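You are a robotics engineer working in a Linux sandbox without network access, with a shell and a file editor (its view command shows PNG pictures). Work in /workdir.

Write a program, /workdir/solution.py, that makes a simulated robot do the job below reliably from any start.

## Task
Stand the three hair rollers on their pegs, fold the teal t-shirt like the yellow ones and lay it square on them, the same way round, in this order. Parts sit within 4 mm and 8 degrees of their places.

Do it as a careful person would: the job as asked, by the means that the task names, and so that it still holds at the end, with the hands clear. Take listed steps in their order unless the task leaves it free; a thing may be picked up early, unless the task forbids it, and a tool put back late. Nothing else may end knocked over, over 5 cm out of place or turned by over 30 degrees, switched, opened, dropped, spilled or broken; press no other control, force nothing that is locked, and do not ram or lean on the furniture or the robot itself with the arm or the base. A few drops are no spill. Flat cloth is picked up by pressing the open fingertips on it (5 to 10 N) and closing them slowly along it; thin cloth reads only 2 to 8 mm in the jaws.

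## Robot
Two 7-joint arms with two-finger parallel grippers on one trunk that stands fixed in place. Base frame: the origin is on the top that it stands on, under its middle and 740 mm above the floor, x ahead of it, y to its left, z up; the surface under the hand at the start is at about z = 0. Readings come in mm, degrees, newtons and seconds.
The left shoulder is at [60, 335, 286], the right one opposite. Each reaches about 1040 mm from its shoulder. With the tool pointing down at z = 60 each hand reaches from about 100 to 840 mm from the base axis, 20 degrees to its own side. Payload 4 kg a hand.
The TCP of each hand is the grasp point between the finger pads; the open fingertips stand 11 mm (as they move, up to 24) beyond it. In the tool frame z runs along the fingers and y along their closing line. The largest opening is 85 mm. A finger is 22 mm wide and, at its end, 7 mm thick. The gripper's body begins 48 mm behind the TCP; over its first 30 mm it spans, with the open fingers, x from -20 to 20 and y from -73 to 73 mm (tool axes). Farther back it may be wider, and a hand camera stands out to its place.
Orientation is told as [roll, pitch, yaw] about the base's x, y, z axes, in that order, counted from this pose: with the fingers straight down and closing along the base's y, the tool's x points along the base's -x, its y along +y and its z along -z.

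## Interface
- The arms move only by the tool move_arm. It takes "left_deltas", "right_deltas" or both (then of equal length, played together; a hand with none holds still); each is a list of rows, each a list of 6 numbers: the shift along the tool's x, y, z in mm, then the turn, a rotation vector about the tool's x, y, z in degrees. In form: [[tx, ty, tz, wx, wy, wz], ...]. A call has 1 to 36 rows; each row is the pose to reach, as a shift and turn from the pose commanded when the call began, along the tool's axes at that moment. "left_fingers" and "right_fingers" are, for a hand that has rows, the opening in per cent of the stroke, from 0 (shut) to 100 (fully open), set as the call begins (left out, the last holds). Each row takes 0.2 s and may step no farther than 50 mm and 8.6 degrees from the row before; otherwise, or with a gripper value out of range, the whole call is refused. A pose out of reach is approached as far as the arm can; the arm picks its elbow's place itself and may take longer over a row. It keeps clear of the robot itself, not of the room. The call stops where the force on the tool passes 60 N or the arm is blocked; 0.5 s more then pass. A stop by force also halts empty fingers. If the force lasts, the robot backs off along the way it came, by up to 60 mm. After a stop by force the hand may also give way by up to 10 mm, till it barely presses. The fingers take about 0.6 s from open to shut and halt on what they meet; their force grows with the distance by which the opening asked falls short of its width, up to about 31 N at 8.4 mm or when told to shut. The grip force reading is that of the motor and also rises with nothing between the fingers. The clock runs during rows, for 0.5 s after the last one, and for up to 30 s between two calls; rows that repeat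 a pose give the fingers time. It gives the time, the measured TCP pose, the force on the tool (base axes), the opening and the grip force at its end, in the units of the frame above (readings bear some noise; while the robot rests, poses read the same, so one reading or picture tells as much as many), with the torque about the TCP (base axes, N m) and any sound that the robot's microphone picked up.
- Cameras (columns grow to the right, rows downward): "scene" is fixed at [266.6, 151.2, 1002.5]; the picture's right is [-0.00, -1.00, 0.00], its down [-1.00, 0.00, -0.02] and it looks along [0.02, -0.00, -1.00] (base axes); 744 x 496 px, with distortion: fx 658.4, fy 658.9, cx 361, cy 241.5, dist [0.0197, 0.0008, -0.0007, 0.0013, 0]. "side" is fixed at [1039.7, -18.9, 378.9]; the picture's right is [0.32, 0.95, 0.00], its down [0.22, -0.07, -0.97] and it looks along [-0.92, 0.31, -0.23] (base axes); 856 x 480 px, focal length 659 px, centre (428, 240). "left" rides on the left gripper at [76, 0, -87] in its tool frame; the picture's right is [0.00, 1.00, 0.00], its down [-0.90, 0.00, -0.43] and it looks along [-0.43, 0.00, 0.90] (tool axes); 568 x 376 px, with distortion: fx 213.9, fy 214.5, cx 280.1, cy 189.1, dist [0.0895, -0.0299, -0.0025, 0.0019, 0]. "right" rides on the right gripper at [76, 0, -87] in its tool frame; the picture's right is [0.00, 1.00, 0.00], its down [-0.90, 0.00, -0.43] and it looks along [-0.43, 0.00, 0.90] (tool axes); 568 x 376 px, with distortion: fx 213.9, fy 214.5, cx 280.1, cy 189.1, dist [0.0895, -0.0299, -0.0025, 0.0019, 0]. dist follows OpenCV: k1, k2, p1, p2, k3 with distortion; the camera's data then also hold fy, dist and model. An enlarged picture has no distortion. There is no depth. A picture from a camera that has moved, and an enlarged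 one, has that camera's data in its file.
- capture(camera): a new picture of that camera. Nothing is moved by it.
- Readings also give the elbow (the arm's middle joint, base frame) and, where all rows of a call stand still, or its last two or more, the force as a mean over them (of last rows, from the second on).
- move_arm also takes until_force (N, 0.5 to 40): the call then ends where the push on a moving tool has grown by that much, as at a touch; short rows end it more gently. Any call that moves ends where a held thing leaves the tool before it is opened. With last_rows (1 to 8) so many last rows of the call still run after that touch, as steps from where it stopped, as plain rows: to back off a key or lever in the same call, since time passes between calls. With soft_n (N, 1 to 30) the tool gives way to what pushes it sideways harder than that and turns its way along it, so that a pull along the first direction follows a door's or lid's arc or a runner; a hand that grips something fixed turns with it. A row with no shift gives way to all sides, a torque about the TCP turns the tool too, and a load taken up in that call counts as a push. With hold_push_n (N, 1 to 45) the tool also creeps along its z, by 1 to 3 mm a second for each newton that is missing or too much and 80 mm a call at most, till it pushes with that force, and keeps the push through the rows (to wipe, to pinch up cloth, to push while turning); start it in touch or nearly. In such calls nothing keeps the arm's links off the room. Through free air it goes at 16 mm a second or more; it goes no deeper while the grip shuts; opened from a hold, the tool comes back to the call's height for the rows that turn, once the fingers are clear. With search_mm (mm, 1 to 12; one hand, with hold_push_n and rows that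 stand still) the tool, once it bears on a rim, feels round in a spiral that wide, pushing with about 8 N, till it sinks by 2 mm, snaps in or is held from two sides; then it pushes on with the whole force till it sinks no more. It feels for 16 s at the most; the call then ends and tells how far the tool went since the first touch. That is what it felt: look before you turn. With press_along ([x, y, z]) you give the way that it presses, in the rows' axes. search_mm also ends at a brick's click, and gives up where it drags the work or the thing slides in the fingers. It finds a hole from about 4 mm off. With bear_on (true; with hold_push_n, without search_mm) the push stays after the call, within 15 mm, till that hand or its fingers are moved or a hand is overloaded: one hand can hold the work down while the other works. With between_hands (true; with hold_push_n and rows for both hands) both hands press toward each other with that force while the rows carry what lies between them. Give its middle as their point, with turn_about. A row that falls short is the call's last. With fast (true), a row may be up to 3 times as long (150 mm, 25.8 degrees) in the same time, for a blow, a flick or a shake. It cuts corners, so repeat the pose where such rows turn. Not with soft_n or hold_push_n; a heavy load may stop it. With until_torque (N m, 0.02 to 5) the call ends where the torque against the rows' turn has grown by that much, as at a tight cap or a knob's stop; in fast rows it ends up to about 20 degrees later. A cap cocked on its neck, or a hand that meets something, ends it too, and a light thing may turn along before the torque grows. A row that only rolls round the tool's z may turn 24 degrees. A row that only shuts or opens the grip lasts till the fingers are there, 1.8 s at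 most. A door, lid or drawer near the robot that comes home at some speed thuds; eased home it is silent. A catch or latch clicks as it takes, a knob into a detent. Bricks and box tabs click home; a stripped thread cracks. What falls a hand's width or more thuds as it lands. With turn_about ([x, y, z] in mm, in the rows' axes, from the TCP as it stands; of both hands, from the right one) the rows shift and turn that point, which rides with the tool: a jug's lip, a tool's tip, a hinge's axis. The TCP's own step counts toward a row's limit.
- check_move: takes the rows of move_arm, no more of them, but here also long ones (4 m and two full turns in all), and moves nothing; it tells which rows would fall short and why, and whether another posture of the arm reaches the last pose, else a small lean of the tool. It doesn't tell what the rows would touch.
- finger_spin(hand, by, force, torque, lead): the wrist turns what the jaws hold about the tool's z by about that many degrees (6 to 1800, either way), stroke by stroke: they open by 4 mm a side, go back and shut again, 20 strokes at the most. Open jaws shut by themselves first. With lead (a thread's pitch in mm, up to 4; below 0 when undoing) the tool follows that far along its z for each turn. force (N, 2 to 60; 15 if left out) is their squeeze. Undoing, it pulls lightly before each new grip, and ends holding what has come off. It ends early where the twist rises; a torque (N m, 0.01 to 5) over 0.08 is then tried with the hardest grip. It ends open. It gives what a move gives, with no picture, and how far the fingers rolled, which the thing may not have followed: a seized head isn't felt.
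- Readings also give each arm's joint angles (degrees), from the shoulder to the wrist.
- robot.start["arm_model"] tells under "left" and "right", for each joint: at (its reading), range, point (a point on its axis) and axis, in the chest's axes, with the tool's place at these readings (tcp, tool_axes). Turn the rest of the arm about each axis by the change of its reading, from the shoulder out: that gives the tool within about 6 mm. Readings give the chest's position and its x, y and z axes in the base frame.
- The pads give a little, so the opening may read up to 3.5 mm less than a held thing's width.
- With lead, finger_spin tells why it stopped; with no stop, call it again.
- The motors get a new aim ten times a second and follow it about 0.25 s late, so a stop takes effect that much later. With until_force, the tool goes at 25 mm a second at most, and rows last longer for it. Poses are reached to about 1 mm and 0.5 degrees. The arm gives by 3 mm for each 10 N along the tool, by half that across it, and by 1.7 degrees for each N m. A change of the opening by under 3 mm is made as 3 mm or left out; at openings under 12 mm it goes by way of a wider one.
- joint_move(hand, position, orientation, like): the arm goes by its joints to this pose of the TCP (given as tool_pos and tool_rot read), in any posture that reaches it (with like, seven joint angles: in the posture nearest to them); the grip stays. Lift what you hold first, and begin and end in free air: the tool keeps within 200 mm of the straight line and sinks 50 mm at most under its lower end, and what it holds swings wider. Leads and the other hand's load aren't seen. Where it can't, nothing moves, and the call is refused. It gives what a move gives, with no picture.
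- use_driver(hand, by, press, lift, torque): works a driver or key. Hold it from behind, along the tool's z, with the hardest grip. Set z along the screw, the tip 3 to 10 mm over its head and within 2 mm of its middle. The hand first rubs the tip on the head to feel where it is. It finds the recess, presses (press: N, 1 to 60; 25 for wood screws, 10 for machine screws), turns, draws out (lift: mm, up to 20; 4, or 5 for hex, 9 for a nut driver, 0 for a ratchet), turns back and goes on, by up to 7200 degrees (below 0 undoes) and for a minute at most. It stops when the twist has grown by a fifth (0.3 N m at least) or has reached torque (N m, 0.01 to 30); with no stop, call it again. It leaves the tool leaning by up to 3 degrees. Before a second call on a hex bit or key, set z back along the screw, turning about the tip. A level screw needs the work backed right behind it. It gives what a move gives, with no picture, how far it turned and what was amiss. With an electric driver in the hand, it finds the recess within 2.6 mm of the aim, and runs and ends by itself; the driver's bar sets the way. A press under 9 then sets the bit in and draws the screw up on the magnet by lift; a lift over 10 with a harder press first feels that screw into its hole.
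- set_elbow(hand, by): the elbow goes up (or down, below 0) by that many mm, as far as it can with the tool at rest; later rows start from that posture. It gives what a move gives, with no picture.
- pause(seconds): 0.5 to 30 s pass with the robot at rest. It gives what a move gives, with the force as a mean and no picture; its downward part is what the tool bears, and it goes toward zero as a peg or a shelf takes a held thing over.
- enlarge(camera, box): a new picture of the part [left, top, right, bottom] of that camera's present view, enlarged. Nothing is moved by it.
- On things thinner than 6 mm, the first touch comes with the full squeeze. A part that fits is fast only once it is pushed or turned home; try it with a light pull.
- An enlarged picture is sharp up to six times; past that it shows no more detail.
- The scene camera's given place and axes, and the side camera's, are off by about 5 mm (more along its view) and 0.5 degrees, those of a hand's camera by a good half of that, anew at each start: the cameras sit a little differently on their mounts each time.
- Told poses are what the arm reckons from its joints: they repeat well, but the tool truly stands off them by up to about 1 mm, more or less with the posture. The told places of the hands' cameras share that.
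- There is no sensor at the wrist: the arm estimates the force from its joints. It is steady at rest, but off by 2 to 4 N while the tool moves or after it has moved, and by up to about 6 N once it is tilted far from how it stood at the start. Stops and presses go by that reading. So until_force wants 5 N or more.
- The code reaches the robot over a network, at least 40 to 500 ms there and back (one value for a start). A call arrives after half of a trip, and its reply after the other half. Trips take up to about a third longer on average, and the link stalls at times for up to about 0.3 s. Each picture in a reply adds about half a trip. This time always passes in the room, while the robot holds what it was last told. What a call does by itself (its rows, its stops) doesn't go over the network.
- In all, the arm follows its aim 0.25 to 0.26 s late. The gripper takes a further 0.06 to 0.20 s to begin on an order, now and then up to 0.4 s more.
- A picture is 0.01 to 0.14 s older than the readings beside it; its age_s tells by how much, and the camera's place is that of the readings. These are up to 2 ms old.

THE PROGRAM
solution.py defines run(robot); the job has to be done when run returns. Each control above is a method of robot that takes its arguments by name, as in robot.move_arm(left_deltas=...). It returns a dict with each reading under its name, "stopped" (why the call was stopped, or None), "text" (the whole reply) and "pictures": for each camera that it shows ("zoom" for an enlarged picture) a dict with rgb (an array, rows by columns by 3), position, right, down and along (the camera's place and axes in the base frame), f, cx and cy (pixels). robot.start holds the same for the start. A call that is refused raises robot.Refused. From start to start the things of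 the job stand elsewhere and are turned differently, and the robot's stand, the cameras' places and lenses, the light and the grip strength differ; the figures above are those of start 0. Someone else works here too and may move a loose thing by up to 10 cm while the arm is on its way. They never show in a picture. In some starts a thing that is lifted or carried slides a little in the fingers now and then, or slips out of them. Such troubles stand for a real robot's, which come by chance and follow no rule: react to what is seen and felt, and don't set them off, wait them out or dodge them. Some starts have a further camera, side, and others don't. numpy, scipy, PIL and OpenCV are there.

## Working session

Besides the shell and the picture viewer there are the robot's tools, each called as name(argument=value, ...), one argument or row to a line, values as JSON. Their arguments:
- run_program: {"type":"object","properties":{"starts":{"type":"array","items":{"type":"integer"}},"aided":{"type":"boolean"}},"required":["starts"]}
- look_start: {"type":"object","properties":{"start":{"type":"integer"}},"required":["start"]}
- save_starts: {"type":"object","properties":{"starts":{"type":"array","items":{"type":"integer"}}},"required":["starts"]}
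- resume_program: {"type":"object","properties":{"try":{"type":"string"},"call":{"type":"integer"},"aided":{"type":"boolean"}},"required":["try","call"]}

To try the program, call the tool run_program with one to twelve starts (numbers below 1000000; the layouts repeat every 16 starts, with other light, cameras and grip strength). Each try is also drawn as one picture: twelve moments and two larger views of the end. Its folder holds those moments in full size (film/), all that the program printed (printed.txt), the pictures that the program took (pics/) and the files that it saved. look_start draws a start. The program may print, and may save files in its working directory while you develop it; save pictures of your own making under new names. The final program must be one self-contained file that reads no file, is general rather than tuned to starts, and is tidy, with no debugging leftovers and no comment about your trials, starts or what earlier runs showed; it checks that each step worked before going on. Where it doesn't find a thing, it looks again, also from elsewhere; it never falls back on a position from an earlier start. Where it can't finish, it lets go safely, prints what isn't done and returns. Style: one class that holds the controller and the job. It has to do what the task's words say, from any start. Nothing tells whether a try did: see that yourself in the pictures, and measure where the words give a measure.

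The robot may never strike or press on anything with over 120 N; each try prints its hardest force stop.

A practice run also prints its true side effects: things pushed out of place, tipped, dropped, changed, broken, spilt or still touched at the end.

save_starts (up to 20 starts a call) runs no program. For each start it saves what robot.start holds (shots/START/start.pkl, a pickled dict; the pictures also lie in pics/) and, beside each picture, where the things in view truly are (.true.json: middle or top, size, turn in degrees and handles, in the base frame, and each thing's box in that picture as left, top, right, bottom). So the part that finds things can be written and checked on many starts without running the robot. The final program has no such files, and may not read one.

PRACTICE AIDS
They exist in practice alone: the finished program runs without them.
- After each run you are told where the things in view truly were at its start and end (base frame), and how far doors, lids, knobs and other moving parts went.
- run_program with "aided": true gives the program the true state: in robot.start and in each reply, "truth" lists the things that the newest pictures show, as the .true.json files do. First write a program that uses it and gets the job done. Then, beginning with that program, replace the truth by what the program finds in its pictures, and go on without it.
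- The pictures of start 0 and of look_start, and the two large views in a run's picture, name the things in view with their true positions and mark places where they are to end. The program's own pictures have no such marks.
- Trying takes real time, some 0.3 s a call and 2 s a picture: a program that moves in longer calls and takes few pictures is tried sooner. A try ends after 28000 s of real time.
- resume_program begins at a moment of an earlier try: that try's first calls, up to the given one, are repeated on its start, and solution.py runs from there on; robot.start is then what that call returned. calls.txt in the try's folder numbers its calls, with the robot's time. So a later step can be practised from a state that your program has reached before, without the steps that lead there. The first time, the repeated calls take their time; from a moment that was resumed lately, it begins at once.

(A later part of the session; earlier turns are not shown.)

resume_program(
  try="031_start214",
  call=138,
)

```text
start 214: the program ran to its end; ended at 275 s after 14 calls; force stops 0; side effects: none; picture: runs/040_start214/film.png
truly, at the start (base frame, mm): roller stand middle [252.0, 426.0, 39.0], turned 104.0 degrees; hair roller middle [381.0, 422.0, 39.0], turned 104.0 degrees; hair roller middle [396.0, 499.0, 39.0], turned 104.0 degrees; hair roller middle [452.0, 453.0, 39.0], turned 104.0 degrees; teal t-shirt middle [335.0, 81.0, 35.0], its own corners (two of the hem, then the upper outer ends) [[360.0, 21.0, 1.0], [313.0, 72.0, 1.0], [347.0, 187.0, 2.0], [375.0, 105.0, 1.0]], the middle of its top edge [356.0, 96.0, 78.0], 17% lying open; roller board middle [322.0, 444.0, 4.0], turned 104.0 degrees; folded yellow t-shirt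 middle [323.0, -186.0, 39.0], turned 67.0 degrees; folded yellow t-shirt middle [313.0, -190.0, 18.0], turned 64.0 degrees; linen board middle [317.0, -187.0, 4.0], turned 66.0 degrees
truly, at the end (base frame, mm): roller stand middle [252.0, 426.0, 39.0], turned 104.0 degrees; hair roller middle [200.0, 413.0, 59.0], turned 139.0 degrees; hair roller middle [252.0, 426.0, 59.0], turned 104.0 degrees; hair roller middle [304.0, 439.0, 59.0], turned 110.0 degrees; teal t-shirt middle [327.0, -179.0, 65.0], its own corners (two of the hem, then the upper outer ends) [[195.0, -214.0, 51.0], [273.0, -86.0, 58.0], [258.0, -162.0, 65.0], [288.0, -128.0, 74.0]], the middle of its top edge [226.0, -126.0, 51.0], 28% lying open; folded yellow t-shirt middle [324.0, -187.0, 39.0], turned 67.0 degrees; folded yellow t-shirt middle [314.0, -191.0, 18.0], turned 64.0 degrees; linen board middle [317.0, -187.0, 4.0], turned 66.0 degrees; roller board middle [322.0, 444.0, 4.0], turned 104.0 degrees
{'U': 62, 'splay': 28, 'lean_c': 28, 'taut': 6}
True
['final [[-109.7, -116.2], [122.8, 117.2]] [[-100.9, -113.0], [113.3, 115.1]] 20.5 9.46 5.98 0.0\n']
```

```bash
cd /workdir; python3 dev/var.py 037 038 039 040
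```

```text
037_start214 {U70, splay12, lean_c42, taut14} u [-98. -88. 101. 109.] v [-122. -108.  117.  125.] fill 0.90 w [189, 188, 197, 206, 204]
038_start214 {U58, splay18, lean_c38, taut12} u [-86. -81. 104. 116.] v [-120. -109.  117.  126.] fill 0.90 w [182, 182, 191, 202, 197]
039_start214 {U46, splay24, lean_c38, taut10} u [-85. -78.  95. 101.] v [-128. -111.  116.  125.] fill 0.89 w [181, 182, 180, 182, 177]
040_start214 {U62, splay28, lean_c28, taut6} u [-106.  -92.  117.  133.] v [-119. -106.  115.  121.] fill 0.85 w [186, 196, 214, 232, 235]
```

View /tmp/b.png

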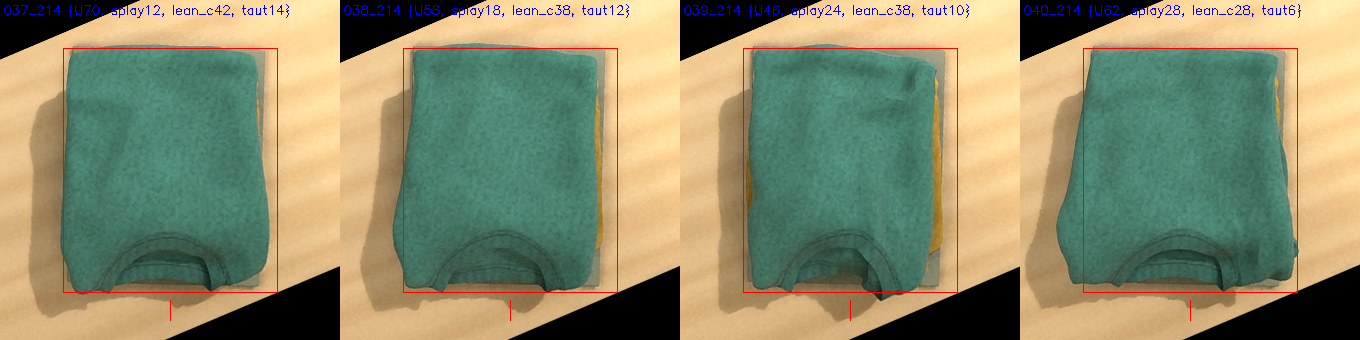

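```bash
cd /workdir && ls dev runs | head -120 && cat dev/fold.py
```

```text
dev:
base.py
brief.py
cam.py
cloth.py
core.py
devtools.py
elbow.py
ends.py
final.py
fold.py
joints.py
look.py
mk.sh
old022
old026
old027
old028
piles.py
rel.py
rollers.py
sheet.py
sides.py
sol031.py
strips.py
t2.py
t3.py
t4.py
t_fit.py
tidy.py
todo.json
trail.py
trail2.py
var.py
x10.py
x11.py
x12.py
x2.py
x3.py
x4.py
x5.py
x6.py
x7.py
x8.py
x9.py
x_unfold.py
zooms.py

runs:
002_start0
003_start0
003_start1
003_start3
004_start0
004_start1
004_start2
004_start3
004_start7
005_start0
005_start1
005_start2
005_start3
005_start4
005_start5
005_start7
005_start9
006_start0
006_start1
006_start13
006_start3
006_start5
006_start7
007_start1
008_start0
008_start1
008_start13
008_start3
008_start5
008_start7
009_start0
009_start5
010_start0
010_start12
010_start2
010_start5
011_start2
011_start5
012_start100
012_start101
012_start104
012_start105
012_start107
012_start108
012_start110
012_start98
013_start107
014_start101
015_start107
016_start107
017_start107
018_start107
019_start0
019_start1
019_start2
019_start3
019_start4
019_start5
020_start0
020_start1
020_start3
020_start7
021_start0
021_start1
021_start11
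021_start13
021_start15
021_start2
021_start3
021_start4
021_start5

    # ---- cloth: seeing it on the table

    def work(self, u, v, z):
        return [*place(self.bench, u, v), z]

    def survey(self):
        """The shirt's outline on the map, from two looks of the left hand."""
        teal, best = np.zeros(GRID.shape[:2], bool), np.full(GRID.shape[:2], np.inf)
        rgb = np.zeros(GRID.shape[:2] + (3,), np.uint8)  # DEV
        self.lead({h: [self.above(h, 250)] for h in HANDS}, speed=110, jaws={h: 85 for h in HANDS})
        self.reset_postures()
        for point in (self.work(14, 339, 400), self.work(-12, 140, 290)):
            self.lead({"left": [point], "right": [PARK["right"]]}, {"left": self.bench[2] - 187, "right": -180}, 110, rest=1)
            self.last_look = picture = self.capture("left")
            slant = np.linalg.norm(GRID - picture["position"][:2], axis=-1) / picture["position"][2]
            better = top_view(picture, 4.0)[1] & (slant < best)
            teal[better], best[better] = self.mask(picture, "teal", 4.0)[better], slant[better]
            rgb[better] = top_view(picture, 4.0)[0][better]  # DEV
        self.seen_rgb = rgb  # DEV
        self.shirt = ndimage.binary_fill_holes(largest(ndimage.binary_closing(teal, iterations=3)))
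        return self.shirt

    def fit_edge(self, mask, frame, edge):
        """The frame near this one that lays the edge on the mask's outline best, and the mean gap that is left."""
        gap = np.minimum((ndimage.distance_transform_edt(mask) + ndimage.distance_transform_edt(~mask) - 0.5) * CELL, 14)
        middle = edge.mean(0)
        du, dv = (a.ravel() for a in np.meshgrid(np.arange(-66, 67, 3.0), np.arange(-54, 55, 3.0)))
        middles = place(frame, middle[0] + du, middle[1] + dv)
        turns = np.arange(-24, 25, 3.0)
        gaps = np.array([gap[cell(middles[:, None] + place(np.array([0, 0, frame[2] + t]), *(edge - middle).T))].mean(1) for t in turns])
        i, k = np.unravel_index((gaps + (du ** 2 + dv ** 2) / 5000 + turns[:, None] ** 2 / 800).argmin(), gaps.shape)
        return frame_through(middles[k], *middle, frame[2] + turns[i]), gaps[i, k]

    def fit_box(self, mask, near):
        """The frame (middle, heading near this one), width and length of the rectangle that fits the mask."""
        points = GRID[mask]

        def bounds(h):
            return np.percentile(local(np.array([0, 0, h]), points), [2, 98], axis=1)
        h = min(near + np.arange(-44, 45), key=lambda h: np.diff(bounds(h), axis=0).prod())
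        low, high = bounds(h)
        return np.r_[place(np.array([0, 0, h]), *(low + high) / 2), h], *((high - low) / 0.96)

    def centred(self, mask, top):
        """The shirt's frame, shifted so that its middle line runs between the two tips of the collar."""
        patch = mask[cell(place(top, *np.meshgrid(np.arange(-90, 91), np.arange(425, 500))))]
        edge = ndimage.gaussian_filter1d(patch.argmin(0).astype(float), 2)
        return np.r_[place(top, (edge[:65].argmax() - 90 + edge[116:].argmax() + 26) / 2, 0), top[2]]

    def border(self, mask, start, direction):
        """Where the cloth ends, going from a place on it in this direction."""
        way = start + np.outer(np.arange(0, 300), direction)
        return way[np.argmin(np.r_[mask[cell(way)][:-1], False])]

    def enlarge(self, picture, point, reach):
        """A sharper picture of the square round the point."""
        pixels = project(picture, point + reach * np.array([[1, 1, 0], [1, -1, 0], [-1, 1, 0], [-1, -1, 0]]))
        size = np.array(picture["rgb"].shape[1::-1])
        box = np.r_[np.clip(pixels.min(0), 0, size - 40), np.clip(pixels.max(0), 40, size)]
        return self.robot.enlarge(camera=picture["camera"], box=[int(v) for v in box])["pictures"]["zoom"]

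    def neckline(self, picture, point, towards, z):
        """How plainly the stitched arc of a front neckline shows round the point, open towards this heading."""
        steps = np.arange(-110.0, 111.0)
        rgb, _ = top_view(picture, z, place(np.r_[point, towards], *np.meshgrid(steps, steps)), hand=False)
        level = cv2.GaussianBlur(np.log(rgb[..., 1] + np.float32(5)), (0, 0), 1.3)
        shifts = np.stack(np.meshgrid(np.arange(-24, 25, 1.5), np.arange(-15, 25, 1.5)), -1).reshape(-1, 1, 2)
        rays = along(np.linspace(-140, -25, 48)).T
        scores = []
        for radii in itertools.product((55, 60, 65), (50, 57, 63)):
            inner, on, outer = (cv2.remap(level, *np.moveaxis(110 + shifts + rays * np.add(radii, d), -1, 0).astype(np.float32), cv2.INTER_LINEAR)
                                for d in (-5.5, 0, 5.5))
            dark = np.clip(np.minimum(inner, outer) - on, -0.03, 0.06).reshape(len(shifts), 8, -1).mean(2)
            scores.append(np.sort(dark, 1)[:, 2:6].mean(1).max())
        return 100 * max(scores)

    def frontness(self, top):
        """How plainly the front neckline shows on the shirt that was just surveyed; top is its frame at the collar."""
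        zoom = self.enlarge(self.last_look, np.r_[place(top, 0, 430), 4], 95)
        return self.neckline(zoom, place(top, 0, 460), top[2], 4)

    def look_at_pile(self, point):
        hand = self.nearer_hand(point)
        ways = {h: self.line(h, [self.above(h, 250), [point[0] - 20, point[1], 380] if h == hand else PARK[h]], -180) for h in HANDS}
        ways[hand][-1][3:5] = 0
        self.move(ways, step=110, turn=22, rest=1, jaws={hand: 85})
        return self.capture(hand)

    def find_pile(self):
        """Look at the yellow shirts from above; their frame heads from the collar to the fold."""
        def hints():
            if self.pile is not None:
                yield self.pile[:2]
            for picture in self.views():
                yield from self.blobs(self.mask(picture, "yellow", PILE_TOP), 6000, 90000)[:1]
        for hint in hints():
            for _ in range(3):
                picture = self.look_at_pile(hint)
                mask = ndimage.binary_fill_holes(largest(self.mask(picture, "yellow", PILE_TOP - 4)))
                if mask.sum() * CELL ** 2 < 6000:
                    break
                frame, width, length = self.fit_box(mask, 0 if self.pile is None else self.pile[2])
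                self.note("pile", frame, width, length)
                self.show(top_view(picture, 45)[0], mask)
                if dist(hint, frame[:2]) < 45 and 180 < min(width, length) and max(width, length) < 260:
                    if self.pile is None:
                        zoom = self.enlarge(picture, np.r_[frame[:2], PILE_TOP], 150)
                        ends = {h: self.neckline(zoom, frame[:2] - 100 * along(h), h + 180, PILE_TOP - 2) for h in frame[2] + [0, 90, 180, -90]}
                        self.note("collar", list(ends.items()))
                        frame[2] = max(ends, key=ends.get)
                    self.pile = frame
                    return
                hint = frame[:2]
        raise RuntimeError("the yellow shirts were not found")

    # ---- cloth: folding

    def choose_bench(self):
        """The shirt is folded between the arms, or farther out and crosswise where it would sweep over the rollers."""
        self.bench, self.shift = np.array([75.0, 75.0, 7.0]), np.zeros(3)
        if local(self.bench, self.stand[1][0])[0] < 150:
            self.bench, self.shift = np.array([400.0, -95.0, 90.0]), np.array([110.0, 90.0, 0.0])

    def pair(self, span, rows, lead=0.0, taper=1.0):
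        """Ways for the hands that hold the shirt along the bench; each row is u, the height and a shift along the bench.

        The left hand, at the hem, goes ahead by lead; taper shrinks its arc over the far fold.
        """
        return {"left": [self.work(100 + taper * (u - 100) + lead, 250 + span / 2 + out, taper * z) for u, z, out in rows],
                "right": [self.work(u, 250 - span / 2 + out, z) for u, z, out in rows]}

    def hold_up(self, length):
        """Bring the held edge of this length over the bench and draw it just taut; gives the span of the hands."""
        rows = [(-100, 430, 50)]
        self.lead(self.pair(min(self.span(), length - 10), rows), {"left": self.left_yaw(self.bench[2] - 180), "right": self.bench[2] - 180}, 60)
        slack = self.lead(self.pair(length + 20, rows), speed=2.5, until_force=5)
        self.note("span", self.span(), length)
        return self.span() - (0 if slack else 10)

    def lift(self, near, far, opening):
        """Lift the shirt with the right hand at its shoulder and the left one at its hem; gives the span of the hands."""
        clear = GRID[self.is_clear(GRID)]
        near, far = (clear[np.linalg.norm(clear - point, axis=1).argmin()] for point in (near, far))
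        self.note("grips", near, far)
        yaw, self.left_turn = heading(far - near) - 180, 0
        if not self.pinch({"right": (near, yaw, 40), "left": (far, yaw, opening)}):
            raise RuntimeError("the shirt's edge was missed")
        self.lead({"right": [[*near, 200]], "left": [[*far, 200]]}, speed=60)
        return self.hold_up(max(dist(near, far), 380))

    def lay(self, ways, speed):
        """Lead both hands down to the table and let the cloth go there."""
        if not self.lead(ways, None, speed, rest=1):
            raise RuntimeError("the hands did not get down to the table")
        self.release(HANDS, 40, 90)

    def turn_over(self, span, lead):
        """Draw the shirt, which hangs between the hands, onto the table from the right."""
        self.lead(self.pair(span, [(-280, 445, 20)], lead), speed=55, rest=3)
        self.capture("side")  # DEV
        self.lay(self.pair(span, [(-260, 400, 15), (-100, 235, 6), (70, 70, 0), (106, 34, 0)], lead), 36)

    def lay_strip(self, span):
        """Draw the far side of the hanging shirt onto the table and lay the middle back over it, with the near side under."""
        self.lead(self.pair(span, [(-200, 430, 35)]), speed=55, rest=3)
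        self.lead(self.pair(span, [(-160, 388, 35), (20, 258, 35), (122, 194, 35)], taper=0.96), speed=30, rest=2)
        self.lay(self.pair(span, [(72, 190, 32), (25, 163, 30), (-47, 99, 26), (-81, 40, 24)], taper=0.96), 24)

    def fold_sides(self, slack):
        """Turn the shirt over until it lies smooth with its front up, and fold both sides under; False if it does not lie open."""
        before = np.inf
        for flips in range(7):
            mask = self.survey()
            if mask.sum() * CELL ** 2 < 70000 or mask[cell(self.pile[:2])]:
                return False
            frame = frame_through(GRID[mask].mean(0), 40, 245, self.bench[2] + 180)
            (top, top_gap), (hem, hem_gap) = self.fit_edge(mask, frame, SHOULDER[22:]), self.fit_edge(mask, frame, HEM)
            length = dist(place(top, FOLD, 440), place(hem, FOLD, 0))
            self.note("ends", top, hem, top_gap, hem_gap, length)
            self.show(self.seen_rgb, mask, lines=[place(top, *SHOULDER[22:].T), place(hem, *HEM.T)])
            if top_gap > 6.5 or flips == 6:
                return False
            top = self.centred(mask, top)
            front = self.frontness(top)
            up, down = along(top[2]), -along(hem[2])
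            if (front > 3.6 or front > max(before + 0.6, 2.6 - flips / 6)) and max(top_gap - 1, hem_gap) < 3.2 + slack + flips / 2 and 410 < length < 480:
                self.lay_strip(self.lift(self.border(mask, place(top, FOLD, 390), up) - 24 * up,
                                         self.border(mask, place(hem, FOLD - 4, 60), down) - 24 * down, 50))
                return True
            corner = place(hem, 150, 28) if hem_gap < 4.5 else self.tip(mask, along(self.bench[2] - 50), 22)[0]
            self.turn_over(self.lift(self.border(mask, place(top, 120, 380), up) - 22 * up, corner, 44), 35)
            before = front

    def check_strip(self, mask, slack):
        """The frame of the folded strip, with its origin at the collar, if it is straight, of the right width and front up."""
        frame, width, length = self.fit_box(mask, self.bench[2])
        u, v = local(frame, GRID[mask])
        rows = [u[np.abs(v - at) < 10] for at in np.linspace(50 - length / 2, length / 2 - 30, 16)]
        crooked = np.abs(np.array([(-row.min(), row.max()) for row in rows if len(row)]) - FOLD - 1).max()
        frame[:2] = place(frame, 0, np.percentile(v, 0.3))
        top = self.centred(mask, frame_through(frame[:2], 0, 470, frame[2] + 180))
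        off, front = abs(local(frame, place(top, 0, 456))[0]), self.frontness(top)
        self.note("strip", frame, width, length, crooked, off, front)
        self.show(self.seen_rgb, mask, lines=[place(top, *COLLAR.T)])
        return frame if max(crooked, off) < 15 + 4 * slack and 430 < length < 495 and front > 2.2 - slack / 2 else None

    def move_to_pile(self, strip):
        """Lift the strip by its middle, so that it hangs folded in half, and lay it on the pile."""
        pile = frame_through(place(self.pile, 0, 105), 0, 105, self.pile[2] + 2)  # the far flap spreads more than the near one
        left = np.sign(along(pile[2])[0])
        sides = {"left": left, "right": -left}

        def carry(frame, rows, speed, spread=75, **options):
            """Each row is v, the height and the hands' lean towards the collar; the hands keep the fold taut and lean apart."""
            ways = {}
            for hand, side in sides.items():
                way = np.array([self.at(hand, [*place(frame, side * spread, v), z], frame[2] - 270, -lean * along(frame[2])) for v, z, lean in rows])
                inwards = -side * along(frame[2] + 90)
                way[:, 3:5] += np.outer(np.maximum(12 - way[:, 3:5] @ inwards, 0), inwards)
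                ways[hand] = [self.within_reach(hand, pose) for pose in way]
            return self.move(ways, step=speed, **options) and all(map(self.holds, self.holding))

        middle = 242
        if not self.pinch({h: (place(strip, 70 * side, middle), strip[2] - 270, 50) for h, side in sides.items()}, 1, 12 * left):
            return False
        halfway = (np.r_[place(strip, 0, middle), strip[2]] + np.r_[place(pile, 0, -135), pile[2]]) / 2
        if not (carry(strip, [(middle, 150, 0), (middle, 320, 0)], 32)
                and carry(halfway, [(0, 340, 0)], 45) and carry(pile, [(-135, 320, 0)], 45, rest=3)):
            raise RuntimeError("the shirt did not get to the pile")
        self.capture("side")  # DEV
        carry(pile, [(-120, 285, 0), (-70, 235, 5), (30, 150, 15), (105, 87, 25)], 28, rest=1)
        self.capture("side")  # DEV
        self.release(HANDS, 44, 90)
        carry(pile, [(0, 250, 0)], 48, spread=115)
        return True

    def lies_on_pile(self):
        """Whether the folded shirt covers the pile squarely, with nothing sticking out and its collar over their collars."""
        picture, z = self.look_at_pile(self.pile[:2]), PILE_TOP + 17
        mask = ndimage.binary_fill_holes(largest(self.mask(picture, "teal", z)))
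        if not mask.any():
            return False
        outer, body = (np.percentile(local(self.pile, GRID[mask]), [cut, 100 - cut], axis=1) for cut in (0.05, 2))
        body += 0.021 * (body - body[::-1])
        edges = np.outer([-0.5, 0.5], PILE_SIZE)
        misfit = max(np.abs(outer - edges).max(), np.abs(body - edges).max(), np.abs(np.diff(outer, axis=0) - PILE_SIZE).max())
        zoom = self.enlarge(picture, np.r_[self.pile[:2], z], 160)
        front = self.neckline(zoom, place(self.pile, 0, -118), self.pile[2] + 180, z)
        uncovered = self.mask(picture, "yellow", PILE_TOP).sum() * CELL ** 2
        self.note("final", outer, body, misfit, np.abs(outer - body).max(), front, uncovered)
        self.end_zoom = zoom  # DEV
        return misfit < 25 and np.abs(outer - body).max() < 15 and front > 2.5 and uncovered < 5000

    def do_shirt(self):
        self.choose_bench()
        self.find_pile()
        strips = 0
        while self.reply["time"] < LAST_ROUND:
            try:
                if self.holding:
                    self.unfold()
                if not self.fold_sides(strips):
                    self.pick_up()
                    continue
                mask = self.survey()
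                if mask.sum() * CELL ** 2 < 40000:
                    continue
                self.capture("side")  # DEV
                strip = self.check_strip(mask, strips)
                strips += 1
                if strip is None:
                    frame, width, length = self.fit_box(mask, self.bench[2])
                    self.turn_over(self.lift(*(place(frame, 14 - width / 2, v) for v in (52 - length / 2, length / 2 - 26)), 40), 0)
                    continue
                self.find_pile()
                if self.move_to_pile(strip) and self.lies_on_pile():
                    return
                if self.reply["time"] > LAST_REFOLD:
                    break
            except RuntimeError as trouble:
                self.note("LOST", trouble)
                held = len(self.holding)
                self.holding = set(filter(self.holds, self.holding))
                if (held, len(self.holding)) != (2, 1):
                    self.put_down()
        raise RuntimeError("the teal shirt does not lie neatly folded on the pile")

    # ---- the job

    def run(self):
        left_to_do = ["stand the hair rollers on their pegs", "fold the teal shirt onto the yellow ones"]
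        try:
            self.reset_postures()
            self.do_rollers()
            self.note("ROLLERS", self.reply["time"])
            left_to_do.pop(0)
            self.do_shirt()
            self.note("END")
            left_to_do = ["keep the hair rollers on their pegs"]
            self.do_rollers()
        except (RuntimeError, self.robot.Refused) as trouble:
            self.note("FAILED", trouble)
            print(f"Not done: {'; '.join(left_to_do)} ({trouble})")
            self.put_down()
        for hand in HANDS:
            self.park(hand)
```

```bash
cd /workdir && cat dev/core.py dev/rollers.py
```

```text
import itertools

import cv2
import numpy as np
from scipy import ndimage, optimize
from scipy.spatial.transform import Rotation

HANDS = ("left", "right")
OTHER = {"left": "right", "right": "left"}
SIDE = {"left": 1, "right": -1}
DOWN = np.diag([-1.0, 1.0, -1.0])
UP = np.array([0, 0, 1.0, 0, 0, 0])
CELL = 2.0
MAP_X, MAP_Y = np.arange(-100, 820, CELL), np.arange(-520, 800, CELL)
CAMERA_OUT = 76.0
BOARD, SEAT, PEG_TOP, PEG_PITCH = 8.0, 28.0, 67.5, 54.0
ROLLER_LENGTH, GRIP_HEIGHT = 62.0, 44.0
FOLD, PILE_TOP, PILE_SIZE = 89.0, 49.0, (212.0, 238.0)
LAST_REFOLD, LAST_ROUND = 800.0, 1200.0
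PARK = {"left": [450, 490, 400], "right": [360, -300, 380]}
POSTURE = {"left": [0, 17, -46, 75, 12, 93, -41], "right": [20, 8, 5, 88, 0, 98, -15]}
GRID = np.stack(np.meshgrid(MAP_X, MAP_Y, indexing="ij"), -1)


def unit(v):
    return np.asarray(v, float) / max(np.linalg.norm(v), 1e-9)


def heading(v):
    return float(np.degrees(np.arctan2(v[1], v[0])))


def along(degrees):
    return np.array([np.cos(np.radians(degrees)), np.sin(np.radians(degrees))])


def dist(a, b):
    return float(np.linalg.norm(np.subtract(a, b)))


def tool_axes(pose):
    """A pose is [x, y, z, lean towards x, lean towards y, yaw], in mm and degrees."""
    lean = Rotation.from_rotvec([pose[4], -pose[3], 0], degrees=True)
    return (lean * Rotation.from_euler("z", pose[5], degrees=True)).as_matrix() @ DOWN


def drawn_back(pose, by):
    return pose - by * np.r_[tool_axes(pose)[:, 2], 0, 0, 0]


def project(picture, points):
    """Pixels of points of the base frame; far outside the picture where they are out of view."""
    rel = np.asarray(points, float) - picture["position"]
    depth = rel @ picture["along"]
    x, y = (rel @ picture[k] / np.maximum(depth, 1.0) for k in ("right", "down"))
    r2 = x * x + y * y
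    if "dist" in picture:
        k1, k2, p1, p2, k3 = picture["dist"]
        gain = 1 + r2 * (k1 + r2 * (k2 + r2 * k3))
        x, y = (x * gain + 2 * p1 * x * y + p2 * (r2 + 2 * x * x),
                y * gain + 2 * p2 * x * y + p1 * (r2 + 2 * y * y))
    pixels = np.stack([picture["f"] * x + picture["cx"], picture.get("fy", picture["f"]) * y + picture["cy"]], -1)
    pixels[(depth < 1) | (r2 > 2.3)] = -1e4
    return pixels


def top_view(picture, z=0.0, grid=GRID, hand=True):
    """The picture as seen from straight above on the level z, and where it shows that level."""
    points = np.dstack([grid, np.broadcast_to(z, grid.shape[:2])])
    pixels = project(picture, points).astype(np.float32)
    rows, columns = picture["rgb"].shape[:2]
    seen = (pixels.min(-1) > 1) & (pixels[..., 0] < columns - 2) & (pixels[..., 1] < rows - 2)
    if hand:
        rel = points - picture["position"]
        depth = np.maximum(rel @ picture["along"], 1.0)
        aside = np.abs(rel @ picture["right"] / depth)
        seen &= rel @ picture["down"] / depth < np.interp(aside, [0.27, 0.3, 0.55, 1.55], [0.5, 0.07, 0.07, 0.57])
    return cv2.remap(picture["rgb"], pixels[..., 0], pixels[..., 1], cv2.INTER_LINEAR), seen


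def chroma(rgb, blur=1.0):
    """log(red / green) and log(blue / green)."""
    logs = np.log(cv2.GaussianBlur(rgb.astype(np.float32), (0, 0), blur) + 2)
    return logs[..., [0, 2]] - logs[..., [1]]


def largest(mask):
    labels, count = ndimage.label(mask)
    return labels == 1 + np.bincount(labels.ravel())[1:].argmax() if count else mask


def place(frame, u, v):
    """A frame is [x, y, heading]; v runs along its heading, u to the left of that."""
    return frame[:2] + np.multiply.outer(u, along(frame[2] + 90)) + np.multiply.outer(v, along(frame[2]))


def frame_through(point, u, v, turn):
    """The frame with this heading in which the point lies at u, v."""
    return np.r_[point - place(np.array([0, 0, turn]), u, v), turn]


def local(frame, points):
    rel = np.asarray(points)[..., :2] - frame[:2]
    return rel @ along(frame[2] + 90), rel @ along(frame[2])


def cell(point):
    i = np.rint((np.asarray(point)[..., 0] - MAP_X[0]) / CELL).astype(int)
    j = np.rint((np.asarray(point)[..., 1] - MAP_Y[0]) / CELL).astype(int)
    return np.clip(i, 0, len(MAP_X) - 1), np.clip(j, 0, len(MAP_Y) - 1)


def trace(corners):
    """Points along the line through the corners, 6 mm apart."""
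    run = np.r_[0, np.cumsum(np.linalg.norm(np.diff(corners, axis=0), axis=1))]
    return np.stack([np.interp(np.arange(0, run[-1], 6), run, values) for values in np.transpose(corners)], -1)


# Parts of the flat shirt's outline; u counts from its middle line, v from its hem.
COLLAR = trace([(72, 452), (54, 470), (30, 456), (-30, 456), (-54, 470), (-72, 452)])
SHOULDER = np.vstack([trace([(218, 263), (268, 355), (160, 413), (72, 452)]), COLLAR])
HEM = trace([(19, 0), (168, 0), (169, 120)])


class Job:
    def __init__(self, robot):
        self.robot = robot
        self.reply = robot.start
        chest = np.array(robot.start["chest position"])
        self.shoulder, self.pose, self.wood, self.camera_shift = {}, {}, {}, {}
        self.stand, self.holding = [], set()
        self.bench, self.shift, self.pile, self.left_turn, self.last_look, self.shirt = None, None, None, 0.0, None, None
        for hand in HANDS:
            points = np.array(robot.start["arm_model"][hand]["point"])
            self.shoulder[hand] = chest + [points[0][0], points[0][1], points[1][2]]
            self.adopt_measured(hand)

    def adopt_measured(self, hand):
        turn = Rotation.from_euler("xyz", self.reply[hand + "_tool_rot"], degrees=True).as_matrix()
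        lean = -unit(turn[:2, 2]) * np.degrees(np.arccos(np.clip(turn[2, 2], -1, 1)))
        upright = Rotation.from_rotvec([lean[1], -lean[0], 0], degrees=True).as_matrix().T @ turn
        yaw = heading(upright[:, 0])
        point = self.reply[hand + "_tool_pos"]
        wound = self.outward_yaw(hand, point) - SIDE[hand] * self.reply[hand + "_joint angles"][6]
        self.pose[hand] = np.r_[point, lean, yaw + 360 * round((wound - yaw) / 360)]

    def outward_yaw(self, hand, point):
        """The yaw that leaves the wrist untwisted at this point."""
        return heading(np.subtract(point[:2], self.shoulder[hand][:2])) - 180

    def easy_lean(self, hand, point):
        """The least lean along the arm that keeps the elbow bent, and in front of the shoulder."""
        rel = np.asarray(point, float) - self.shoulder[hand]
        leans = np.arange(-60, 71, 1.0)
        out = np.hypot(*rel[:2]) - 310 * np.sin(np.radians(leans))
        up = rel[2] + 310 * np.cos(np.radians(leans))
        span = np.clip(np.hypot(out, up), 110, 733)
        upper = 90 - np.degrees(np.arctan2(up, out) + np.arccos((421 ** 2 + span ** 2 - 314 ** 2) / (2 * 421 * span)))
        cost = np.abs(leans) + 3 * (np.maximum(np.hypot(out, up) - 695, 0) + np.maximum(275 - span, 0) + np.maximum(up - 570, 0))
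        fore = np.degrees(np.arctan2(out - 421 * np.sin(np.radians(upper)), up - 421 * np.cos(np.radians(upper))))
        cost += 2 * np.maximum(6 - upper, 0) + 6 * np.maximum(180 - leans - fore - 100, 0)
        other = self.shoulder[OTHER[hand]][:2] - point[:2]
        return leans[cost.argmin()] * unit(rel[:2]) + np.interp(np.linalg.norm(other), [120, 220], [22, 0]) * unit(other)

    def at(self, hand, point, yaw=None, tilt=(0.0, 0.0)):
        lean = tilt + self.easy_lean(hand, point - 5.2 * np.r_[tilt, 0])
        return np.r_[point, lean, self.pose[hand][5] if yaw is None else yaw]

    def level(self, hand, point, yaw, want=0.0):
        """The pose at the point with both fingertips equally high, with the wanted lean as far as the arm's reach allows."""
        leans = np.arange(-40.0, 41.0)
        wrists = point + 310 * np.c_[np.outer(np.sin(np.radians(leans)), -along(yaw)), np.cos(np.radians(leans))]
        span = np.linalg.norm(wrists - self.shoulder[hand], axis=1)
        return np.r_[point, leans[np.argmin(np.abs(leans - want) + np.abs(span - np.clip(span, 262, 700)))] * along(yaw), yaw]

    def within_reach(self, hand, pose):
        """The pose with the least change of lean that keeps the wrist in reach and the hand in front of the other arm's foot."""
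        changes = np.mgrid[-70:71:2, -70:71:2].reshape(2, -1).T
        leans = np.radians(pose[3:5] + changes)
        size = np.linalg.norm(leans, axis=1, keepdims=True)
        back = np.c_[-leans * np.sinc(size / np.pi), np.cos(size)]
        cost = np.linalg.norm(changes, axis=1) + np.maximum(np.linalg.norm(pose[:3] + 310 * back - self.shoulder[hand], axis=1) - 708, 0)
        for length, gap in ((150, 120), (310, 140)):
            off = (pose[:3] + length * back - self.shoulder[OTHER[hand]])[:, :2] * [1, SIDE[hand]]
            cost += 2 * np.maximum(gap - np.linalg.norm(np.maximum(off, 0), axis=1), 0)
        return pose + np.r_[0, 0, 0, changes[cost.argmin()], 0]

    def near_yaw(self, hand, point, yaw, want=None):
        """Of the two yaws that are the same to the jaws, one that the wrist reaches at this point."""
        want = self.pose[hand][5] if want is None else want
        middle = heading(np.subtract(point[:2], self.shoulder[hand][:2])) - 170
        options = yaw + 180 * np.arange(-4, 5)
        return float(min(options, key=lambda y: abs(y - want) + 8 * max(abs(y - middle) - 115, 0)))

    def move(self, ways, step=48.0, turn=8.0, rest=0, jaws=None, **options):
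        """Lead the hands through their lists of poses, in step with each other."""
        ways = {hand: np.atleast_2d(way) for hand, way in ways.items()}
        paths = {hand: [self.pose[hand]] for hand in ways}
        for k in range(max(map(len, ways.values()))):
            legs = {hand: way[min(k, len(way) - 1)] - paths[hand][-1] for hand, way in ways.items()}
            count = int(np.ceil(max(max(np.linalg.norm(d[:3]) / step, np.linalg.norm(d[3:]) / turn, 0.1)
                                    for d in legs.values())))
            for hand, leg in legs.items():
                paths[hand] += [paths[hand][-1] + leg * i / count for i in range(1, count + 1)]
        paths = {hand: path[1:] + path[-1:] * rest for hand, path in paths.items()}
        if step > 49 or turn > 8.5:
            options["fast"] = True
        for hand, opening in (jaws or {}).items():
            options[hand + "_fingers"] = float(np.clip(opening / 0.85, 0, 100))
        for first in range(0, len(paths[hand]), 36):
            for hand, path in paths.items():
                now, axes = self.pose[hand], tool_axes(self.pose[hand])
                options[hand + "_deltas"] = [
                    [*map(float, axes.T @ (pose - now)[:3]),
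                     *map(float, Rotation.from_matrix(axes.T @ tool_axes(pose)).as_rotvec(degrees=True))]
                    for pose in path[first:first + 36]]
                self.pose[hand] = path[first:first + 36][-1]
            self.reply = self.robot.move_arm(**options)
            if self.reply["stopped"] or "out of reach" in self.reply["text"]:
                for hand in paths:
                    self.adopt_measured(hand)
                return False
        return True

    def line(self, hand, points, yaw=None, start=None):
        """Poses along straight legs through the points, each with its easy lean."""
        now = self.pose[hand] if start is None else start
        yaw = now[5] if yaw is None else yaw
        way = np.vstack([now[:3], points])
        way = np.vstack([np.linspace(a, b, 3)[1:] for a, b in zip(way, way[1:])])
        return [self.at(hand, p, y) for p, y in zip(way, np.linspace(now[5], yaw, len(way) + 1)[1:])]

    def capture(self, camera):
        picture = dict(self.robot.capture(camera=camera)["pictures"][camera], camera=camera)
        if camera in self.camera_shift:
            picture["position"] = picture["position"] + tool_axes(self.pose[camera]) @ self.camera_shift[camera]
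        if camera not in self.wood:
            rgb, seen = top_view(picture, hand=camera in HANDS)
            tint = chroma(rgb)[seen & (np.abs(GRID[..., 0] - 300) < 220) & (np.abs(GRID[..., 1] - 100) < 550)]
            counts, red, blue = np.histogram2d(*tint.T, bins=60, range=[[-0.2, 0.8], [-1.0, 0.0]])
            i, j = np.unravel_index(ndimage.gaussian_filter(counts, 1.5).argmax(), counts.shape)
            self.wood[camera] = np.array([red[i:i + 2].mean(), blue[j:j + 2].mean()])
        return picture

    def mask(self, picture, colour, z=0.0):
        """Where the picture shows this colour, on the map of the level z. Colours count from that of the table."""
        rgb, seen = top_view(picture, z, hand=picture["camera"] in HANDS)
        red, blue = np.moveaxis(chroma(rgb) - self.wood[picture["camera"]], -1, 0)
        light = rgb[..., 1] / np.median(np.r_[rgb[..., 1][seen & (np.hypot(red, blue) < 0.08)], 128])
        mask = {"teal": red < -0.42,
                "pink": (red > 0.35) & (blue > 0.35),
                "yellow": (blue < -0.3) & (red > -0.1),
                "brown": (red > 0.12) & (blue > -0.15) & (blue < 0.4) & (light < 0.5),
                "table": (np.abs(red) < 0.15) & (np.abs(blue) < 0.13)}[colour]
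        return ndimage.binary_closing(ndimage.binary_opening(mask & seen), iterations=2)

    def blobs(self, mask, least, most):
        """The middles of the blobs with an area between these bounds, the largest first."""
        labels, count = ndimage.label(mask)
        areas = np.bincount(labels.ravel(), minlength=count + 1)[1:] * CELL ** 2
        return [GRID[labels == k + 1].mean(0) for k in np.argsort(-areas) if least < areas[k] < most]

    def views(self):
        """Pictures of the table from one place after another."""
        yield self.capture("scene")
        for x, y, yaw in ((430, 300, -180), (430, -200, -180), (400, 120, -120), (280, -200, -180), (280, 220, -180)):
            hand = self.nearer_hand([x, y])
            self.travel(hand, [x, y, 420], yaw)
            yield self.capture(hand)

    def nearer_hand(self, point):
        return min(HANDS, key=lambda hand: dist(point, self.shoulder[hand][:2]))

    def travel(self, hand, point, yaw):
        """Go through free air: up first, down last. Turning the hand swings the elbow out, so long turns go by the parking pose."""
        if dist(self.pose[OTHER[hand]][:2], point[:2]) < 340:
            self.park(OTHER[hand])
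        if abs(yaw - self.pose[hand][5]) > 230:
            self.park(hand)
        now = self.pose[hand]
        way = [[*now[:2], min(point[2], now[2] + 120)]] if point[2] > now[2] + 60 else []
        done = self.move({hand: self.line(hand, way + [point], yaw)}, step=100, turn=20, rest=1)
        if abs(self.elbow_inwards(hand)) > 80:
            self.reply = self.robot.set_elbow(hand=hand, by=150)
        return done

    def elbow_inwards(self, hand):
        """How far the elbow has swung to the robot's middle from the line between shoulder and hand."""
        elbow = self.reply[hand + "_elbow"][:2] - self.shoulder[hand][:2]
        return SIDE[hand] * elbow @ along(self.outward_yaw(hand, self.pose[hand]) + 90)

    def park(self, hand):
        """Take the empty hand out of the way, with the arm in its usual posture."""
        if self.pose[hand][2] < 240:
            self.move({hand: self.line(hand, [self.above(hand, 250)])})
        try:
            self.reply = self.robot.joint_move(hand=hand, position=PARK[hand], orientation=[0, 0, 180], like=POSTURE[hand])
            self.adopt_measured(hand)
        except self.robot.Refused:
            self.move({hand: self.line(hand, [PARK[hand]], -180)})

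    def reset_postures(self):
        """Park an arm that has turned over at its shoulder or has its elbow far aside."""
        for hand in HANDS:
            if self.reply[hand + "_joint angles"][1] < 0 or not -125 < self.elbow_inwards(hand) < 70:
                self.park(hand)

    def above(self, hand, z):
        """The hand's place, raised to this height if it is lower."""
        return [*self.pose[hand][:2], max(self.pose[hand][2], z)]

    def let_go(self, hands, opening, rise):
        self.move({h: self.pose[h] for h in hands}, rest=2, jaws={h: opening for h in hands})
        self.move({h: self.pose[h] + [0, 0, rise, 0, 0, 0] for h in hands}, step=40)

    def note(self, *a):
        pass

    def see_shirt(self, camera):
        picture = self.capture(camera)
        mask = ndimage.binary_fill_holes(largest(self.mask(picture, "teal", 4.0)))
        self.show(top_view(picture, 4.0)[0], mask)
        return mask

    def show(self, *a, **k):
        pass


    # ---- hair rollers

    def circles(self, picture, middle, z, peg=False):
        """The rollers' bores, or the pegs' tops, that lie on the level z round about middle."""
        steps = np.arange(-260.0, 260.0)
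        grid = middle + np.stack(np.meshgrid(steps, steps, indexing="ij"), -1)
        rgb, seen = top_view(picture, z, grid, hand=False)
        rgb = cv2.GaussianBlur(rgb.astype(np.float32), (0, 0), 0.8)
        level = np.log(rgb[..., 1] + 6) if peg else np.log(np.maximum(rgb[..., 0] - rgb[..., 1], 0) + 6)
        inside, outside = (7.0, 11.5) if peg else (12.5, 7.5)

        def ring(image, radius):
            return np.array([cv2.warpAffine(image, np.c_[np.eye(2), radius * along(a)], image.shape,
                                            flags=cv2.INTER_LINEAR | cv2.WARP_INVERSE_MAP) for a in range(0, 360, 24)])
        edges = np.sort(ring(level, inside) - ring(level, outside), 0)
        score = edges[2] + edges.mean(0)
        if not peg:
            score += 0.5 * (ring(level, 13.5) - ring(level, 17.5)).mean(0)
        pink = np.median(ring(chroma(rgb, 0.5)[..., 0].copy(), inside), 0) - self.wood[picture["camera"]][0] > 0.3
        good = (edges[2] > (0.3 if peg else 0.1)) & (pink != peg) & ndimage.minimum_filter(seen, 21, mode="constant")
        found = []
        for i, j in np.argwhere(good & (score == ndimage.maximum_filter(score, 21))):
            near = np.s_[i - 4:i + 5, j - 4:j + 5]
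            weight = np.maximum(score[near] - 0.75 * score[i, j], 1e-9)
            found.append(np.tensordot(weight, grid[near], 2) / weight.sum())
        return found

    def facing(self, hand, point):
        """The yaw with which the hand's camera looks outwards over the point."""
        return heading(point - self.shoulder[hand][:2]) - 30

    def look_down(self, hand, point, height, turn=0.0):
        """A picture with the hand's camera right over the point."""
        yaw = self.facing(hand, point) + turn
        self.travel(hand, [*(point + CAMERA_OUT * along(yaw)), height], yaw)
        return self.capture(hand)

    def see_stand(self, picture, near):
        """The stand's three places as (xy, has a roller), or nothing; and the bare pegs in view."""
        pegs = self.circles(picture, near, PEG_TOP, peg=True)
        sites = [(p, False) for p in pegs] + [(p, True) for p in self.circles(picture, near, SEAT + ROLLER_LENGTH)]

        def misfit(three):
            a, b, c = (site[0] for site in three)
            return abs(dist(a, c) - 2 * PEG_PITCH) + 2 * dist((a + c) / 2, b)
        stand = min(itertools.permutations(sites, 3), key=misfit, default=())
        self.note("stand", stand, stand and misfit(stand))
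        return list(stand) if stand and misfit(stand) < 12 else [], [p for p in pegs if dist(p, near) < 160]

    def find_stand(self):
        """Look at the stand from above: where it was last, then at each dark brown block in view."""
        def hints():
            if self.stand:
                yield self.stand[1][0]
            for picture in self.views():
                yield from self.blobs(self.mask(picture, "brown", SEAT), 3000, 20000)[:2]
        for hint in hints():
            for _ in range(3):
                hand = self.nearer_hand(hint)
                picture = self.look_down(hand, hint, 270)
                stand, pegs = self.see_stand(picture, hint)
                if stand:
                    self.stand = stand
                    return hand, picture
                if not pegs:
                    break
                hint = min(pegs, key=lambda p: dist(p, self.shoulder[hand][:2]))  # the camera sees least far on that side
        raise RuntimeError("the roller stand was not found")

    def loose_pink(self, picture):
        """Pink blobs, less the rollers that are on the stand."""
        pink = self.mask(picture, "pink", 35.0)
        eye = np.asarray(picture["position"])
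        for place, taken in self.stand:
            for z in np.arange(SEAT, SEAT + ROLLER_LENGTH + 1, 15.5) if taken else ():
                spot = eye[:2] + (place - eye[:2]) * (eye[2] - 35) / (eye[2] - z)
                pink &= np.linalg.norm(GRID - spot, axis=-1) > 28
        return self.blobs(pink, 350, 9000)

    def standing_rollers(self, picture, near):
        seated = [project(picture, [[*p, SEAT + ROLLER_LENGTH]]) for p, taken in self.stand if taken]
        return [p for p in self.circles(picture, near, BOARD + ROLLER_LENGTH)
                if all(dist(project(picture, [[*p, BOARD + ROLLER_LENGTH]]), q) > 14 for q in seated)]

    def calibrate(self, hand, roller):
        """The roller seems to move as the hand turns round it, by as much as the camera sits off its told place."""
        first = tool_axes(self.pose[hand])[:2, :2]
        again = self.standing_rollers(self.look_down(hand, roller, 165, -130), roller)
        shift = min((p - roller for p in again), key=np.linalg.norm, default=None)
        if shift is not None and np.linalg.norm(shift) < 22:
            self.camera_shift[hand] = np.r_[np.linalg.solve(first - tool_axes(self.pose[hand])[:2, :2], shift), 0]
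            self.note("camera", self.camera_shift[hand])

    def upright(self, point, yaw, lean):
        """A pose that leans about the jaws' closing line only, towards the side of the hand's camera."""
        return np.r_[point, -lean * along(yaw), yaw]

    def inward_lean(self, hand, point, yaw):
        """The least such lean with which the elbow bends far enough for a point close to the shoulder."""
        rel = np.asarray(point, float) - self.shoulder[hand]
        leans = np.radians(np.arange(0, 41))
        span = np.linalg.norm(rel + 310 * np.c_[np.outer(np.sin(leans), along(yaw)), np.cos(leans)], axis=1)
        return float(np.argmax(np.r_[span[:-1] > 260, True]))

    def has_roller(self, hand):
        return 24 < self.reply[hand + "_grip_width"] < 34

    def take_roller(self, hand, roller, peg):
        """Grip the standing roller near this place; gives the pose that it was gripped in, or None."""
        for attempt in range(4):
            loose = self.standing_rollers(self.look_down(hand, roller, 165), roller)
            self.note("loose", loose)
            if not loose:
                return None
            before, roller = roller, min(loose, key=lambda p: dist(p, roller))
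            if dist(before, roller) < 25:
                if hand in self.camera_shift or attempt > 1:
                    break
                self.calibrate(hand, roller)
        others = [p for p in loose if p is not roller] + [p for p, _ in self.stand]
        yaw, grip = self.facing(hand, roller), BOARD + GRIP_HEIGHT

        def crowding(turn):
            pads = [roller + side * 36 * along(yaw + turn + 90) for side in (-1, 1)]
            return abs(turn) / 20 + sum(max(48 - dist(p, q), 0) for p in others for q in pads)
        yaw += min(range(-90, 21, 10), key=crowding)
        lean = max(self.inward_lean(hand, [*peg, SEAT + GRIP_HEIGHT], self.facing(hand, peg)),
                   self.inward_lean(hand, [*roller, grip], yaw))
        self.move({hand: [self.upright([*roller, z], yaw, lean) for z in (135, 100)]}, step=70, turn=16, rest=1, jaws={hand: 50})
        home = self.upright([*roller, grip], yaw, lean)
        if self.move({hand: home}, step=16, rest=1):
            self.move({hand: home}, rest=3, jaws={hand: 21})
            if self.has_roller(hand):
                self.move({hand: home + 110 * UP}, step=40)
                return home
        self.let_go([hand], 50, 90)
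        return None

    def seat_roller(self, hand, peg, lean):
        """Carry the held roller to the bare peg, look at that once more, and push the roller down over it; gives whether it went on."""
        def on_peg():
            return self.reply[hand + "_tool_pos"][2] - GRIP_HEIGHT < PEG_TOP - 18

        for _ in range(3):
            yaw = self.facing(hand, peg)
            if not self.move({hand: self.at(hand, [*(peg + CAMERA_OUT * along(yaw)), 175], yaw)}, step=40, rest=1):
                return False
            pegs = self.circles(self.capture(hand), peg, PEG_TOP, peg=True)
            self.note("pegs", pegs)
            before, peg = peg, min(pegs, key=lambda p: dist(p, peg), default=peg)
            if dist(before, peg) < 25:
                break
        if not self.has_roller(hand) or not self.move({hand: [self.upright([*peg, GRIP_HEIGHT + z], yaw, lean) for z in (118, 82)]}, step=30, rest=1):
            return False
        self.move({hand: self.upright([*peg, GRIP_HEIGHT + SEAT - 4], yaw, lean)}, step=10, until_force=7)
        self.note("depth", self.reply[hand + "_tool_pos"][2] - GRIP_HEIGHT)
        if not on_peg():
            self.move({hand: self.pose[hand]}, rest=2, hold_push_n=10, search_mm=7,
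                      press_along=[float(v) for v in -tool_axes(self.pose[hand])[2]])
            self.adopt_measured(hand)
            self.note("depth after search", self.reply[hand + "_tool_pos"][2] - GRIP_HEIGHT)
        return on_peg()

    def set_roller_down(self, hand, pose):
        self.move({hand: [np.r_[self.above(hand, 165), self.pose[hand][3:]], pose + 110 * UP, pose + 25 * UP]}, step=40)
        self.move({hand: pose - 6 * UP}, step=8, until_force=6)

    def do_rollers(self):
        for _ in range(12):
            hand, picture = self.find_stand()
            bare = [p for p, taken in self.stand if not taken]
            if not bare:
                return
            peg = min(bare, key=lambda p: dist(p, self.shoulder[hand][:2]))
            hints = self.standing_rollers(picture, peg) or next(
                filter(None, map(self.loose_pink, itertools.chain([picture], self.views()))), None)
            if not hints:
                raise RuntimeError("a hair roller was not found")
            roller = min(hints, key=lambda p: dist(p, peg))
            home = self.take_roller(hand, roller, peg)
            if home is None:
                continue
            if not self.seat_roller(hand, peg, np.hypot(*home[3:5])) and self.has_roller(hand):
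                self.set_roller_down(hand, home)
            self.let_go([hand], 46, 80)
        raise RuntimeError("not all hair rollers are on their pegs")
```

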